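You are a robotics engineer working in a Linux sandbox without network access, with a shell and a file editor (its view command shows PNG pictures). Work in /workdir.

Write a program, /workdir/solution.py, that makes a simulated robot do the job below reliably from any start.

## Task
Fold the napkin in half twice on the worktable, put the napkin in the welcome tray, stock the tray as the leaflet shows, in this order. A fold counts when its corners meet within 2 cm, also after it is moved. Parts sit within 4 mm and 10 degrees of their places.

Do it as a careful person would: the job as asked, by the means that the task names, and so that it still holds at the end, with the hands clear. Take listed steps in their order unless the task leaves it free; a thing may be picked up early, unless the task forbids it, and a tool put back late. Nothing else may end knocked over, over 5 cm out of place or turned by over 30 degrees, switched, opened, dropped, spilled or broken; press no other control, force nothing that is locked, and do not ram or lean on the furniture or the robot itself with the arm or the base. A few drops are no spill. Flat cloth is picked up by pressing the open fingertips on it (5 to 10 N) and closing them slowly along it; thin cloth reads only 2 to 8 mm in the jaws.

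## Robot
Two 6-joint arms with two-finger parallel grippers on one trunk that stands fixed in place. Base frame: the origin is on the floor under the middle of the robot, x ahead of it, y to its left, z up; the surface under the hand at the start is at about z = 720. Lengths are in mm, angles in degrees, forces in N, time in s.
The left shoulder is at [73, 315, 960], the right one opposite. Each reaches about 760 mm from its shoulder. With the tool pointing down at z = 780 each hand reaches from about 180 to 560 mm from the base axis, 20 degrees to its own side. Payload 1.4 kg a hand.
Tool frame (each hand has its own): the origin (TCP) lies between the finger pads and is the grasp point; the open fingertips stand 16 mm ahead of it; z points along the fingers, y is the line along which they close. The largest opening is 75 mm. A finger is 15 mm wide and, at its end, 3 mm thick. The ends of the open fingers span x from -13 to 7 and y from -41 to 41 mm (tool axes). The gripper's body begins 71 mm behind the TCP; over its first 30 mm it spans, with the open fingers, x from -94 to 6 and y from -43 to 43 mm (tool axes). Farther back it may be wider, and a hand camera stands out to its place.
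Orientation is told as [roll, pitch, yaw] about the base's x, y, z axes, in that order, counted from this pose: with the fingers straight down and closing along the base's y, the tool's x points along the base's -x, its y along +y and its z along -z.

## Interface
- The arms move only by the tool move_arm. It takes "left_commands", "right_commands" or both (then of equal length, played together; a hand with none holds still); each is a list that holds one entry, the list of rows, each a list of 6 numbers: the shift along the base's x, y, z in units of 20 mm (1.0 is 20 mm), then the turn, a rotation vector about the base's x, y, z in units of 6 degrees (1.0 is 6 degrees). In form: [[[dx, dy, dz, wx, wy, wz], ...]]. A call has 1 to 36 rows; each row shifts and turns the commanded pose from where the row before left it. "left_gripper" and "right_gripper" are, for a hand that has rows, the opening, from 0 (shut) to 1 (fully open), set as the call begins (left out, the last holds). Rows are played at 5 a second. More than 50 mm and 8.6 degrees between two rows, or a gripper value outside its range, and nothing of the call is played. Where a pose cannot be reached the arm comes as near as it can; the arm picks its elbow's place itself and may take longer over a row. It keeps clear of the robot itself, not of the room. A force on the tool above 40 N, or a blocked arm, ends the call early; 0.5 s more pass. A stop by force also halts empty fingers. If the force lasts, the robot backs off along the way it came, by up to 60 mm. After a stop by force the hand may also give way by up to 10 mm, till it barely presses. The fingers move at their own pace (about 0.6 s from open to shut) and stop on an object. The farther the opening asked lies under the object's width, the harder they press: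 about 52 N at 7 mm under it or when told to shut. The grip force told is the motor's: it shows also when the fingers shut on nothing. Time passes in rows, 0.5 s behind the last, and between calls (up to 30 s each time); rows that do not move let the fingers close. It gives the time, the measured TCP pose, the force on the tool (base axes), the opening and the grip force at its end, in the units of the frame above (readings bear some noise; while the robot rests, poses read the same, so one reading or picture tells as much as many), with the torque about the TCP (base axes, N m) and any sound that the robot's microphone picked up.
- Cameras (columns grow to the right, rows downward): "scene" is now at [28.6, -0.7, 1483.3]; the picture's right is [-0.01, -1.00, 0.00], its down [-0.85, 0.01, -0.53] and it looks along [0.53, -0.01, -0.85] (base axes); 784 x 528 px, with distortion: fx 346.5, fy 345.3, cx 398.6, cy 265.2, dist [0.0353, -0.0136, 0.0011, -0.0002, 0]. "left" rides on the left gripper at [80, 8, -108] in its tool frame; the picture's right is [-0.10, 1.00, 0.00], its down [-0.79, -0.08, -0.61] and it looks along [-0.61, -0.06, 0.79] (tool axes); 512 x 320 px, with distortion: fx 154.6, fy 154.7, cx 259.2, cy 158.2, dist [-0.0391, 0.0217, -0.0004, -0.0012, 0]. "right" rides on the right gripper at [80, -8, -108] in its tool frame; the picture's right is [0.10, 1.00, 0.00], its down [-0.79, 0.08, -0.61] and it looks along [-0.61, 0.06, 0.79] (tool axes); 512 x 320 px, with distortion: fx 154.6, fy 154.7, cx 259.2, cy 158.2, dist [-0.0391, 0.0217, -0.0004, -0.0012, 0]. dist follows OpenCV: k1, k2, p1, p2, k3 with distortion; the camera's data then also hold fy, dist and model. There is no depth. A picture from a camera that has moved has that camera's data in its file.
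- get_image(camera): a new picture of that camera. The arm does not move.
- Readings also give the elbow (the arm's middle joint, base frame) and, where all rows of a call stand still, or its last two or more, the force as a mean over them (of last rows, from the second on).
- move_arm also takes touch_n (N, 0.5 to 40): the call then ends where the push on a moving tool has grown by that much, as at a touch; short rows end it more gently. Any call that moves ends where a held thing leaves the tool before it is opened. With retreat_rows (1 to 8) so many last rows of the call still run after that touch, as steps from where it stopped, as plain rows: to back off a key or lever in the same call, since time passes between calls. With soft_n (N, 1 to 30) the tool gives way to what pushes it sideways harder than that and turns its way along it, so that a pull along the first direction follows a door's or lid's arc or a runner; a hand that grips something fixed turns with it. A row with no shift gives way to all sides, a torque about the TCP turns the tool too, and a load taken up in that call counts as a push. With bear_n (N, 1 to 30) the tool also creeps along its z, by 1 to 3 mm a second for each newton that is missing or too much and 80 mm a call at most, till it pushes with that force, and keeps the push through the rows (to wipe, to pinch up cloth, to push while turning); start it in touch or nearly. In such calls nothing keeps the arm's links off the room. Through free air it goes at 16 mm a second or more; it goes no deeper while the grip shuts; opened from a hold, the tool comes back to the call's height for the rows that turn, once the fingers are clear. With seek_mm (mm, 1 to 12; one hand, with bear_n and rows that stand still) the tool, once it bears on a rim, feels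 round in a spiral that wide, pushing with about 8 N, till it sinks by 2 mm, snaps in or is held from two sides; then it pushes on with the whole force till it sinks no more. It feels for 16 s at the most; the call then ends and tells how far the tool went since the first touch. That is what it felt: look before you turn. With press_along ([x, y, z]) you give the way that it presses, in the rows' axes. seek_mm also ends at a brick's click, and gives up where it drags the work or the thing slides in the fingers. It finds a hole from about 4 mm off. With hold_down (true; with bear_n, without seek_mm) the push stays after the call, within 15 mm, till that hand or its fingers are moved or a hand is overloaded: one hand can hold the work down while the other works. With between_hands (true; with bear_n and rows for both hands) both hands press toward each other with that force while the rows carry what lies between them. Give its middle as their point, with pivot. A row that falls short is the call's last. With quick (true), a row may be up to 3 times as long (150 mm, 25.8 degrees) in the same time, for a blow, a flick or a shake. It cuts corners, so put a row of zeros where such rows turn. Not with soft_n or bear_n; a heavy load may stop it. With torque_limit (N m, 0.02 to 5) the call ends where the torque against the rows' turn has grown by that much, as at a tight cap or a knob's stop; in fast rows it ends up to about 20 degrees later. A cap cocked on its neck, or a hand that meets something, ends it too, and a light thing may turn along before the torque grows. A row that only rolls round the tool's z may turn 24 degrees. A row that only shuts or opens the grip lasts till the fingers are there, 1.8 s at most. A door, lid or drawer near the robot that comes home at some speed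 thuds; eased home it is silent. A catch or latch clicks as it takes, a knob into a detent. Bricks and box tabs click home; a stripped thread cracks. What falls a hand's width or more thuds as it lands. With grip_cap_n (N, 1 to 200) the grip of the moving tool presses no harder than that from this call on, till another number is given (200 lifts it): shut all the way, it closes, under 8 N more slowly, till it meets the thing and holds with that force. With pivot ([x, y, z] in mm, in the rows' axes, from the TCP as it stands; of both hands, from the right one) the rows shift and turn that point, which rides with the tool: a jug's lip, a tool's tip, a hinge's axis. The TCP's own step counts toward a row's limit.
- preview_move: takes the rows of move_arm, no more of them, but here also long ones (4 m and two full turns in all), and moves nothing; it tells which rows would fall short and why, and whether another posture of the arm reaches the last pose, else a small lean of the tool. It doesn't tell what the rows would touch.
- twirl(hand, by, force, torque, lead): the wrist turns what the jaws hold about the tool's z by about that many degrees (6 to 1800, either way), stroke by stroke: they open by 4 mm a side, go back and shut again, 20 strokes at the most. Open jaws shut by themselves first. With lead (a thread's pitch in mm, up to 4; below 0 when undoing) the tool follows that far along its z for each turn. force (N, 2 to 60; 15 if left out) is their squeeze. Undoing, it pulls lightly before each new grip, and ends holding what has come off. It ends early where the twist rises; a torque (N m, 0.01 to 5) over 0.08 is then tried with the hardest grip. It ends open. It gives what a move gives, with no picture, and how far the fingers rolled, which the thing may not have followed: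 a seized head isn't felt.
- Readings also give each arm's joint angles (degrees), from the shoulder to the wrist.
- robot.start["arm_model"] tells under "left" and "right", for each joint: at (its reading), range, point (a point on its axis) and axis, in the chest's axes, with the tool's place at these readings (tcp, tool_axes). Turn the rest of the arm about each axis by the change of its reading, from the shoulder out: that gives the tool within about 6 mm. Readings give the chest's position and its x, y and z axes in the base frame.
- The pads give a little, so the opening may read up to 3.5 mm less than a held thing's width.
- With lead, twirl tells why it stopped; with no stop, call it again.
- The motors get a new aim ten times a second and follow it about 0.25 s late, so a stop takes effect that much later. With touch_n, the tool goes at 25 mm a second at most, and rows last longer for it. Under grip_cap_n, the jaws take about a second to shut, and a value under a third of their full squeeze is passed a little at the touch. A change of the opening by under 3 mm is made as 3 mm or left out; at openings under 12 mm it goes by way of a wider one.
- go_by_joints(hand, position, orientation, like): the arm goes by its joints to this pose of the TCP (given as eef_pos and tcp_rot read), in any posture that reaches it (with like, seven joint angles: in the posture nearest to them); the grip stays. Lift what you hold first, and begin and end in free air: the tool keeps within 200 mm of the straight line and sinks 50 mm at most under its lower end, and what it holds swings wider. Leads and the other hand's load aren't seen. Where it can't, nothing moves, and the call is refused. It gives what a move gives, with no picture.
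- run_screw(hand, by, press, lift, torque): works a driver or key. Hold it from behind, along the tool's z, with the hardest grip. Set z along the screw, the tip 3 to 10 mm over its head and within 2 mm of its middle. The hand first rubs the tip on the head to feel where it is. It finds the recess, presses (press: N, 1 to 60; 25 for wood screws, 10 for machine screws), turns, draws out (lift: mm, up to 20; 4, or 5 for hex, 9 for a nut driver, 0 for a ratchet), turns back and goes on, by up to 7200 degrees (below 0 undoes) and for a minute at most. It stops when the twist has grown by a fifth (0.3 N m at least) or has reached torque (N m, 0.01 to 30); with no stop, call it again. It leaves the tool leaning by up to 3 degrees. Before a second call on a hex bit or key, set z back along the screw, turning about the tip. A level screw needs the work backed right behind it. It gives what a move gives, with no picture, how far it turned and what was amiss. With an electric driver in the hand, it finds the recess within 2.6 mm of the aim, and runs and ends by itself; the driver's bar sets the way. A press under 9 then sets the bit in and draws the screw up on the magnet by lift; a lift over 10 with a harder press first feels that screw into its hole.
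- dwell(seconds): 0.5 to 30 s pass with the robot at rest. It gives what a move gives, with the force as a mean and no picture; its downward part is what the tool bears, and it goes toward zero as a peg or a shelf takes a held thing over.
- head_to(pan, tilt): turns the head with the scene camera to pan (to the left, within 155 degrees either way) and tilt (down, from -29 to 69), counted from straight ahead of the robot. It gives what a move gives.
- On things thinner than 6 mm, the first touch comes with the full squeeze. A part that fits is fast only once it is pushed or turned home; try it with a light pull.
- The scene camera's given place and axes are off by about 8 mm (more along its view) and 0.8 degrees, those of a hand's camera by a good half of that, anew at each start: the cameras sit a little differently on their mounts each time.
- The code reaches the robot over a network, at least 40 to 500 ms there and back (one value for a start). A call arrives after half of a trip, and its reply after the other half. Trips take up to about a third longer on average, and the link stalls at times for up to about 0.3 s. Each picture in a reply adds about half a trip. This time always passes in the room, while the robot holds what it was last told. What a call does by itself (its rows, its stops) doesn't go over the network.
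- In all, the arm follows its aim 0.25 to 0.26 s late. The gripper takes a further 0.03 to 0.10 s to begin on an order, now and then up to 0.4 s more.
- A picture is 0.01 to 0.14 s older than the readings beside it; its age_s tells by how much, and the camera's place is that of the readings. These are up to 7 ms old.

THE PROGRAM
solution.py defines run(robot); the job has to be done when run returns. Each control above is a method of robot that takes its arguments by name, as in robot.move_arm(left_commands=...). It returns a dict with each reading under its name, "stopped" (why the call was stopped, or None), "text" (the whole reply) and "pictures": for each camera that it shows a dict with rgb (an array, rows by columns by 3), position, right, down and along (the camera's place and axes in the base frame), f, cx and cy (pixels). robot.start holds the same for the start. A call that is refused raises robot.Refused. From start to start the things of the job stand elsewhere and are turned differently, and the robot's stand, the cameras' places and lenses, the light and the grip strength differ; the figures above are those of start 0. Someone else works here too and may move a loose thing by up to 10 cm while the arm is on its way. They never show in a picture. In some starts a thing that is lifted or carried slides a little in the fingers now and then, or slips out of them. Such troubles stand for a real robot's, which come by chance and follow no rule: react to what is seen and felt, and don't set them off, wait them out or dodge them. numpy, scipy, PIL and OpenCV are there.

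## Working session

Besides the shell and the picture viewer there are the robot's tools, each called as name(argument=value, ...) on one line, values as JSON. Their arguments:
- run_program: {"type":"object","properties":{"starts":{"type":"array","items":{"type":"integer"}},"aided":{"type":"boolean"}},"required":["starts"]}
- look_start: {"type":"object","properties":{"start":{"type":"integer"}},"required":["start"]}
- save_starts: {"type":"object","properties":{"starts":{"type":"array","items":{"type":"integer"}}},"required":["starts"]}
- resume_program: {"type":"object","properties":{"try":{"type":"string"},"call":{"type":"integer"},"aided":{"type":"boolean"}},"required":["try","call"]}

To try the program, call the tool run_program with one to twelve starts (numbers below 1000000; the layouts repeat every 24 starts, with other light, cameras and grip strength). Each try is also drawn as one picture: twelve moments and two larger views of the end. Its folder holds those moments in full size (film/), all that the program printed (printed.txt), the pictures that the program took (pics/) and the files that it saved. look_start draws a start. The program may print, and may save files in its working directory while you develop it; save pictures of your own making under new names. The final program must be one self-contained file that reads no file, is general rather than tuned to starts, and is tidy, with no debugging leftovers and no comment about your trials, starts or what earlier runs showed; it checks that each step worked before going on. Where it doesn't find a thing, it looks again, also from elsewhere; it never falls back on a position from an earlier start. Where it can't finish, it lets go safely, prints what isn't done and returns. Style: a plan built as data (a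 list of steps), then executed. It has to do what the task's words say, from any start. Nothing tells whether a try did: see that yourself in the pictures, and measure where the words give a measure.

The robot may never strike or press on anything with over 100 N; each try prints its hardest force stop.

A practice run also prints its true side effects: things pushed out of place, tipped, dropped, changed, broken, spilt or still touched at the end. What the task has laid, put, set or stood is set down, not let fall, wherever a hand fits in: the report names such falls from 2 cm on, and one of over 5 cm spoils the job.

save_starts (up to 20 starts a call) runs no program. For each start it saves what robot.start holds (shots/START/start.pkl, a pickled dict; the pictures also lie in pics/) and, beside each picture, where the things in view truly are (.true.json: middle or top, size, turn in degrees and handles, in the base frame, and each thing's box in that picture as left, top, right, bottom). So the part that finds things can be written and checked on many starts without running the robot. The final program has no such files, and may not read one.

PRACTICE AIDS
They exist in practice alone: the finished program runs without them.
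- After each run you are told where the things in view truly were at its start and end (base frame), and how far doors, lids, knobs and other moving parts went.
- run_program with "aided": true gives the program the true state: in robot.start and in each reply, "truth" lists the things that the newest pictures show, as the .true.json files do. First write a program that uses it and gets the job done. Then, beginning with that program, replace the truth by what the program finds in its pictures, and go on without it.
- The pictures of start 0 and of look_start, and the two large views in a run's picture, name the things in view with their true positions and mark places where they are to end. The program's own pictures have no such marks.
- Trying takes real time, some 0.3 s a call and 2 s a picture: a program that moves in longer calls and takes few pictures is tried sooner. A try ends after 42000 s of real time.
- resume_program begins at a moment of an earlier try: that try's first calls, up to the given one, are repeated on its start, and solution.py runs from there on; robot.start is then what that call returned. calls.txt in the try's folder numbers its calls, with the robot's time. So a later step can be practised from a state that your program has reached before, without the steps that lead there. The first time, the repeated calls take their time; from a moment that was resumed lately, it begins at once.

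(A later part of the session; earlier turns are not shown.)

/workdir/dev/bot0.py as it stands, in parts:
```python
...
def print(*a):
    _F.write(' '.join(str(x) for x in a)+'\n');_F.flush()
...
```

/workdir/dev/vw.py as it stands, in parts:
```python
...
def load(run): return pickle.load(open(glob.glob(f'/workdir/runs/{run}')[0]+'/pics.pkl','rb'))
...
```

```bash
cd /workdir/dev; python - <<'E'
import json
T=json.load(open('/workdir/shots/0/pics/000_scene.true.json')); T=T if isinstance(T,list) else T['things']
for t in T: print(json.dumps(t)[:420])
E
cat vw.py res.sh build.py; ls /workdir/runs | tail -3
```

```text
{"name": "napkin", "centre": [457.0, 40.0, 742.0], "corners": [[454.0, 139.0, 728.0], [414.0, -21.0, 762.0], [503.0, -40.0, 725.0], [512.0, 93.0, 746.0]], "top_z": 780.0, "own_corners": [[462.0, 38.0, 720.0], [503.0, -40.0, 725.0], [401.0, 6.0, 721.0], [464.0, 132.0, 721.0]], "lies_open": 0.2, "box": [343, 260, 414, 306]}
{"name": "worktable", "top": [660.0, -5.0, 720.0], "size": [1230.0, 800.0], "yaw": -90.0}
{"name": "welcome tray", "top": [536.0, -276.0, 726.0], "size": [212.0, 214.0], "yaw": 166.0}
{"name": "welcome tray", "centre": [521.0, -337.0, 734.0], "size": [228.0, 356.0, 28.0], "yaw": 166.0, "tilt": 0, "foot_top_z": [720.0, 748.0], "box": [456, 215, 581, 309]}
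{"name": "schnapps flask", "centre": [333.0, 363.0, 790.0], "size": [40.0, 40.0, 122.0], "yaw": -149.0, "tilt": 0, "foot_top_z": [729.0, 851.0], "box": [215, 305, 251, 340]}
{"name": "cranberry jam jar", "centre": [661.0, 262.0, 740.0], "size": [40.0, 40.0, 48.0], "yaw": -86.0, "tilt": 90, "foot_top_z": [717.0, 763.0], "box": [296, 208, 312, 230]}
{"name": "apricot jam jar", "centre": [267.0, 301.0, 740.0], "size": [40.0, 40.0, 48.0], "yaw": 87.0, "tilt": 90, "foot_top_z": [717.0, 763.0], "box": [249, 344, 274, 371]}
{"name": "little honey jar", "centre": [602.0, 360.0, 753.0], "size": [40.0, 40.0, 48.0], "yaw": -122.0, "tilt": 0, "foot_top_z": [729.0, 777.0], "box": [253, 223, 274, 244]}
{"name": "pewter cup", "centre": [539.0, 404.0, 751.0], "size": [36.0, 35.0, 44.0], "yaw": 52.0, "tilt": 0, "foot_top_z": [729.0, 773.0], "box": [232, 243, 251, 263]}
{"name": "pewter cup", "centre": [424.0, 365.0, 751.0], "size": [36.0, 35.0, 44.0], "yaw": -92.0, "tilt": 0, "foot_top_z": [729.0, 773.0], "box": [236, 281, 256, 302]}
{"name": "souvenir cow bell", "centre": [422.0, 285.0, 757.0], "size": [32.0, 32.0, 56.0], "yaw": -92.0, "tilt": 0, "foot_top_z": [729.0, 785.0], "box": [272, 285, 290, 302]}
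{"name": "wooden heart", "centre": [410.0, 481.0, 730.0], "size": [38.0, 22.0, 60.0], "yaw": 179.0, "tilt": 99, "foot_top_z": [714.0, 745.0], "box": [187, 295, 215, 311]}
{"name": "pantry board", "centre": [463.0, 324.0, 724.0], "size": [170.0, 300.0, 9.0], "yaw": -92.0, "tilt": 0, "foot_top_z": [720.0, 729.0], "box": [220, 235, 313, 341]}
import sys,pickle,glob; sys.path.insert(0,'/workdir/dev')
from sol import *
def load(run): return pickle.load(open(glob.glob(f'/workdir/runs/{run}')[0]+'/pics.pkl','rb'))
def tr(p,name):
    T=[t for t in p['truth'] or [] if t['name']==name and 'centre' in t]; return T[0] if T else None
def top(p,c,half=200,res=1.0,z=722,label='',mark=True):
    s=np.arange(half,-half,-res); x,y=np.meshgrid(c[0]+s,c[1]+s,indexing='ij'); v=p['view']
    P=np.stack([x,y,np.full(x.shape,z)],-1); uv=v.project(P)
    im=cv2.remap(v.rgb,uv[...,0].astype('f4'),uv[...,1].astype('f4'),cv2.INTER_CUBIC)
    t=tr(p,'napkin')
    if t and mark:
        for i,k in enumerate(t['own_corners']):
            k=v.p+(np.array(k)-v.p)*(z-v.p[2])/(k[2]-v.p[2]); q=(int((c[1]+half-k[1])/res),int((c[0]+half-k[0])/res))
            cv2.circle(im,q,3,(0,0,255),-1); cv2.putText(im,str(i),(q[0]+5,q[1]),0,.5,(0,0,255),1)
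    cv2.putText(im,label,(3,14),0,.5,(0,90,0),2); return im
def sheet(ims,cols,out='/workdir/dev/a.png'):
    h=max(i.shape[0] for i in ims);w=max(i.shape[1] for i in ims); W=np.zeros((h*((len(ims)+cols-1)//cols),w*cols,3),np.uint8)
    for k,i in enumerate(ims): W[k//cols*h:k//cols*h+i.shape[0],k%cols*w:k%cols*w+i.shape[1]]=i
    cv2.imwrite(out,W[...,::-1])
for r in "$@"; do grep -hE "VARIANT|MID|RES|stopped|Trouble|Error" /workdir/runs/${r}_*/log.txt | sed -E "s/ +/ /g; s/pkl='[^']*',//; s/^\[[0-9]+ [0-9]+s ([0-9]+r)\]/\1/" | cut -c1-190; done
import glob,sys
src='\n\n'.join(open(f).read() for f in sorted(glob.glob('/workdir/dev/src/*.py')))
open('/workdir/dev/sol.py','w').write(src)
if 'final' in sys.argv: open('/workdir/solution.py','w').write(src)
079_start722
080_start722
081_start722
```

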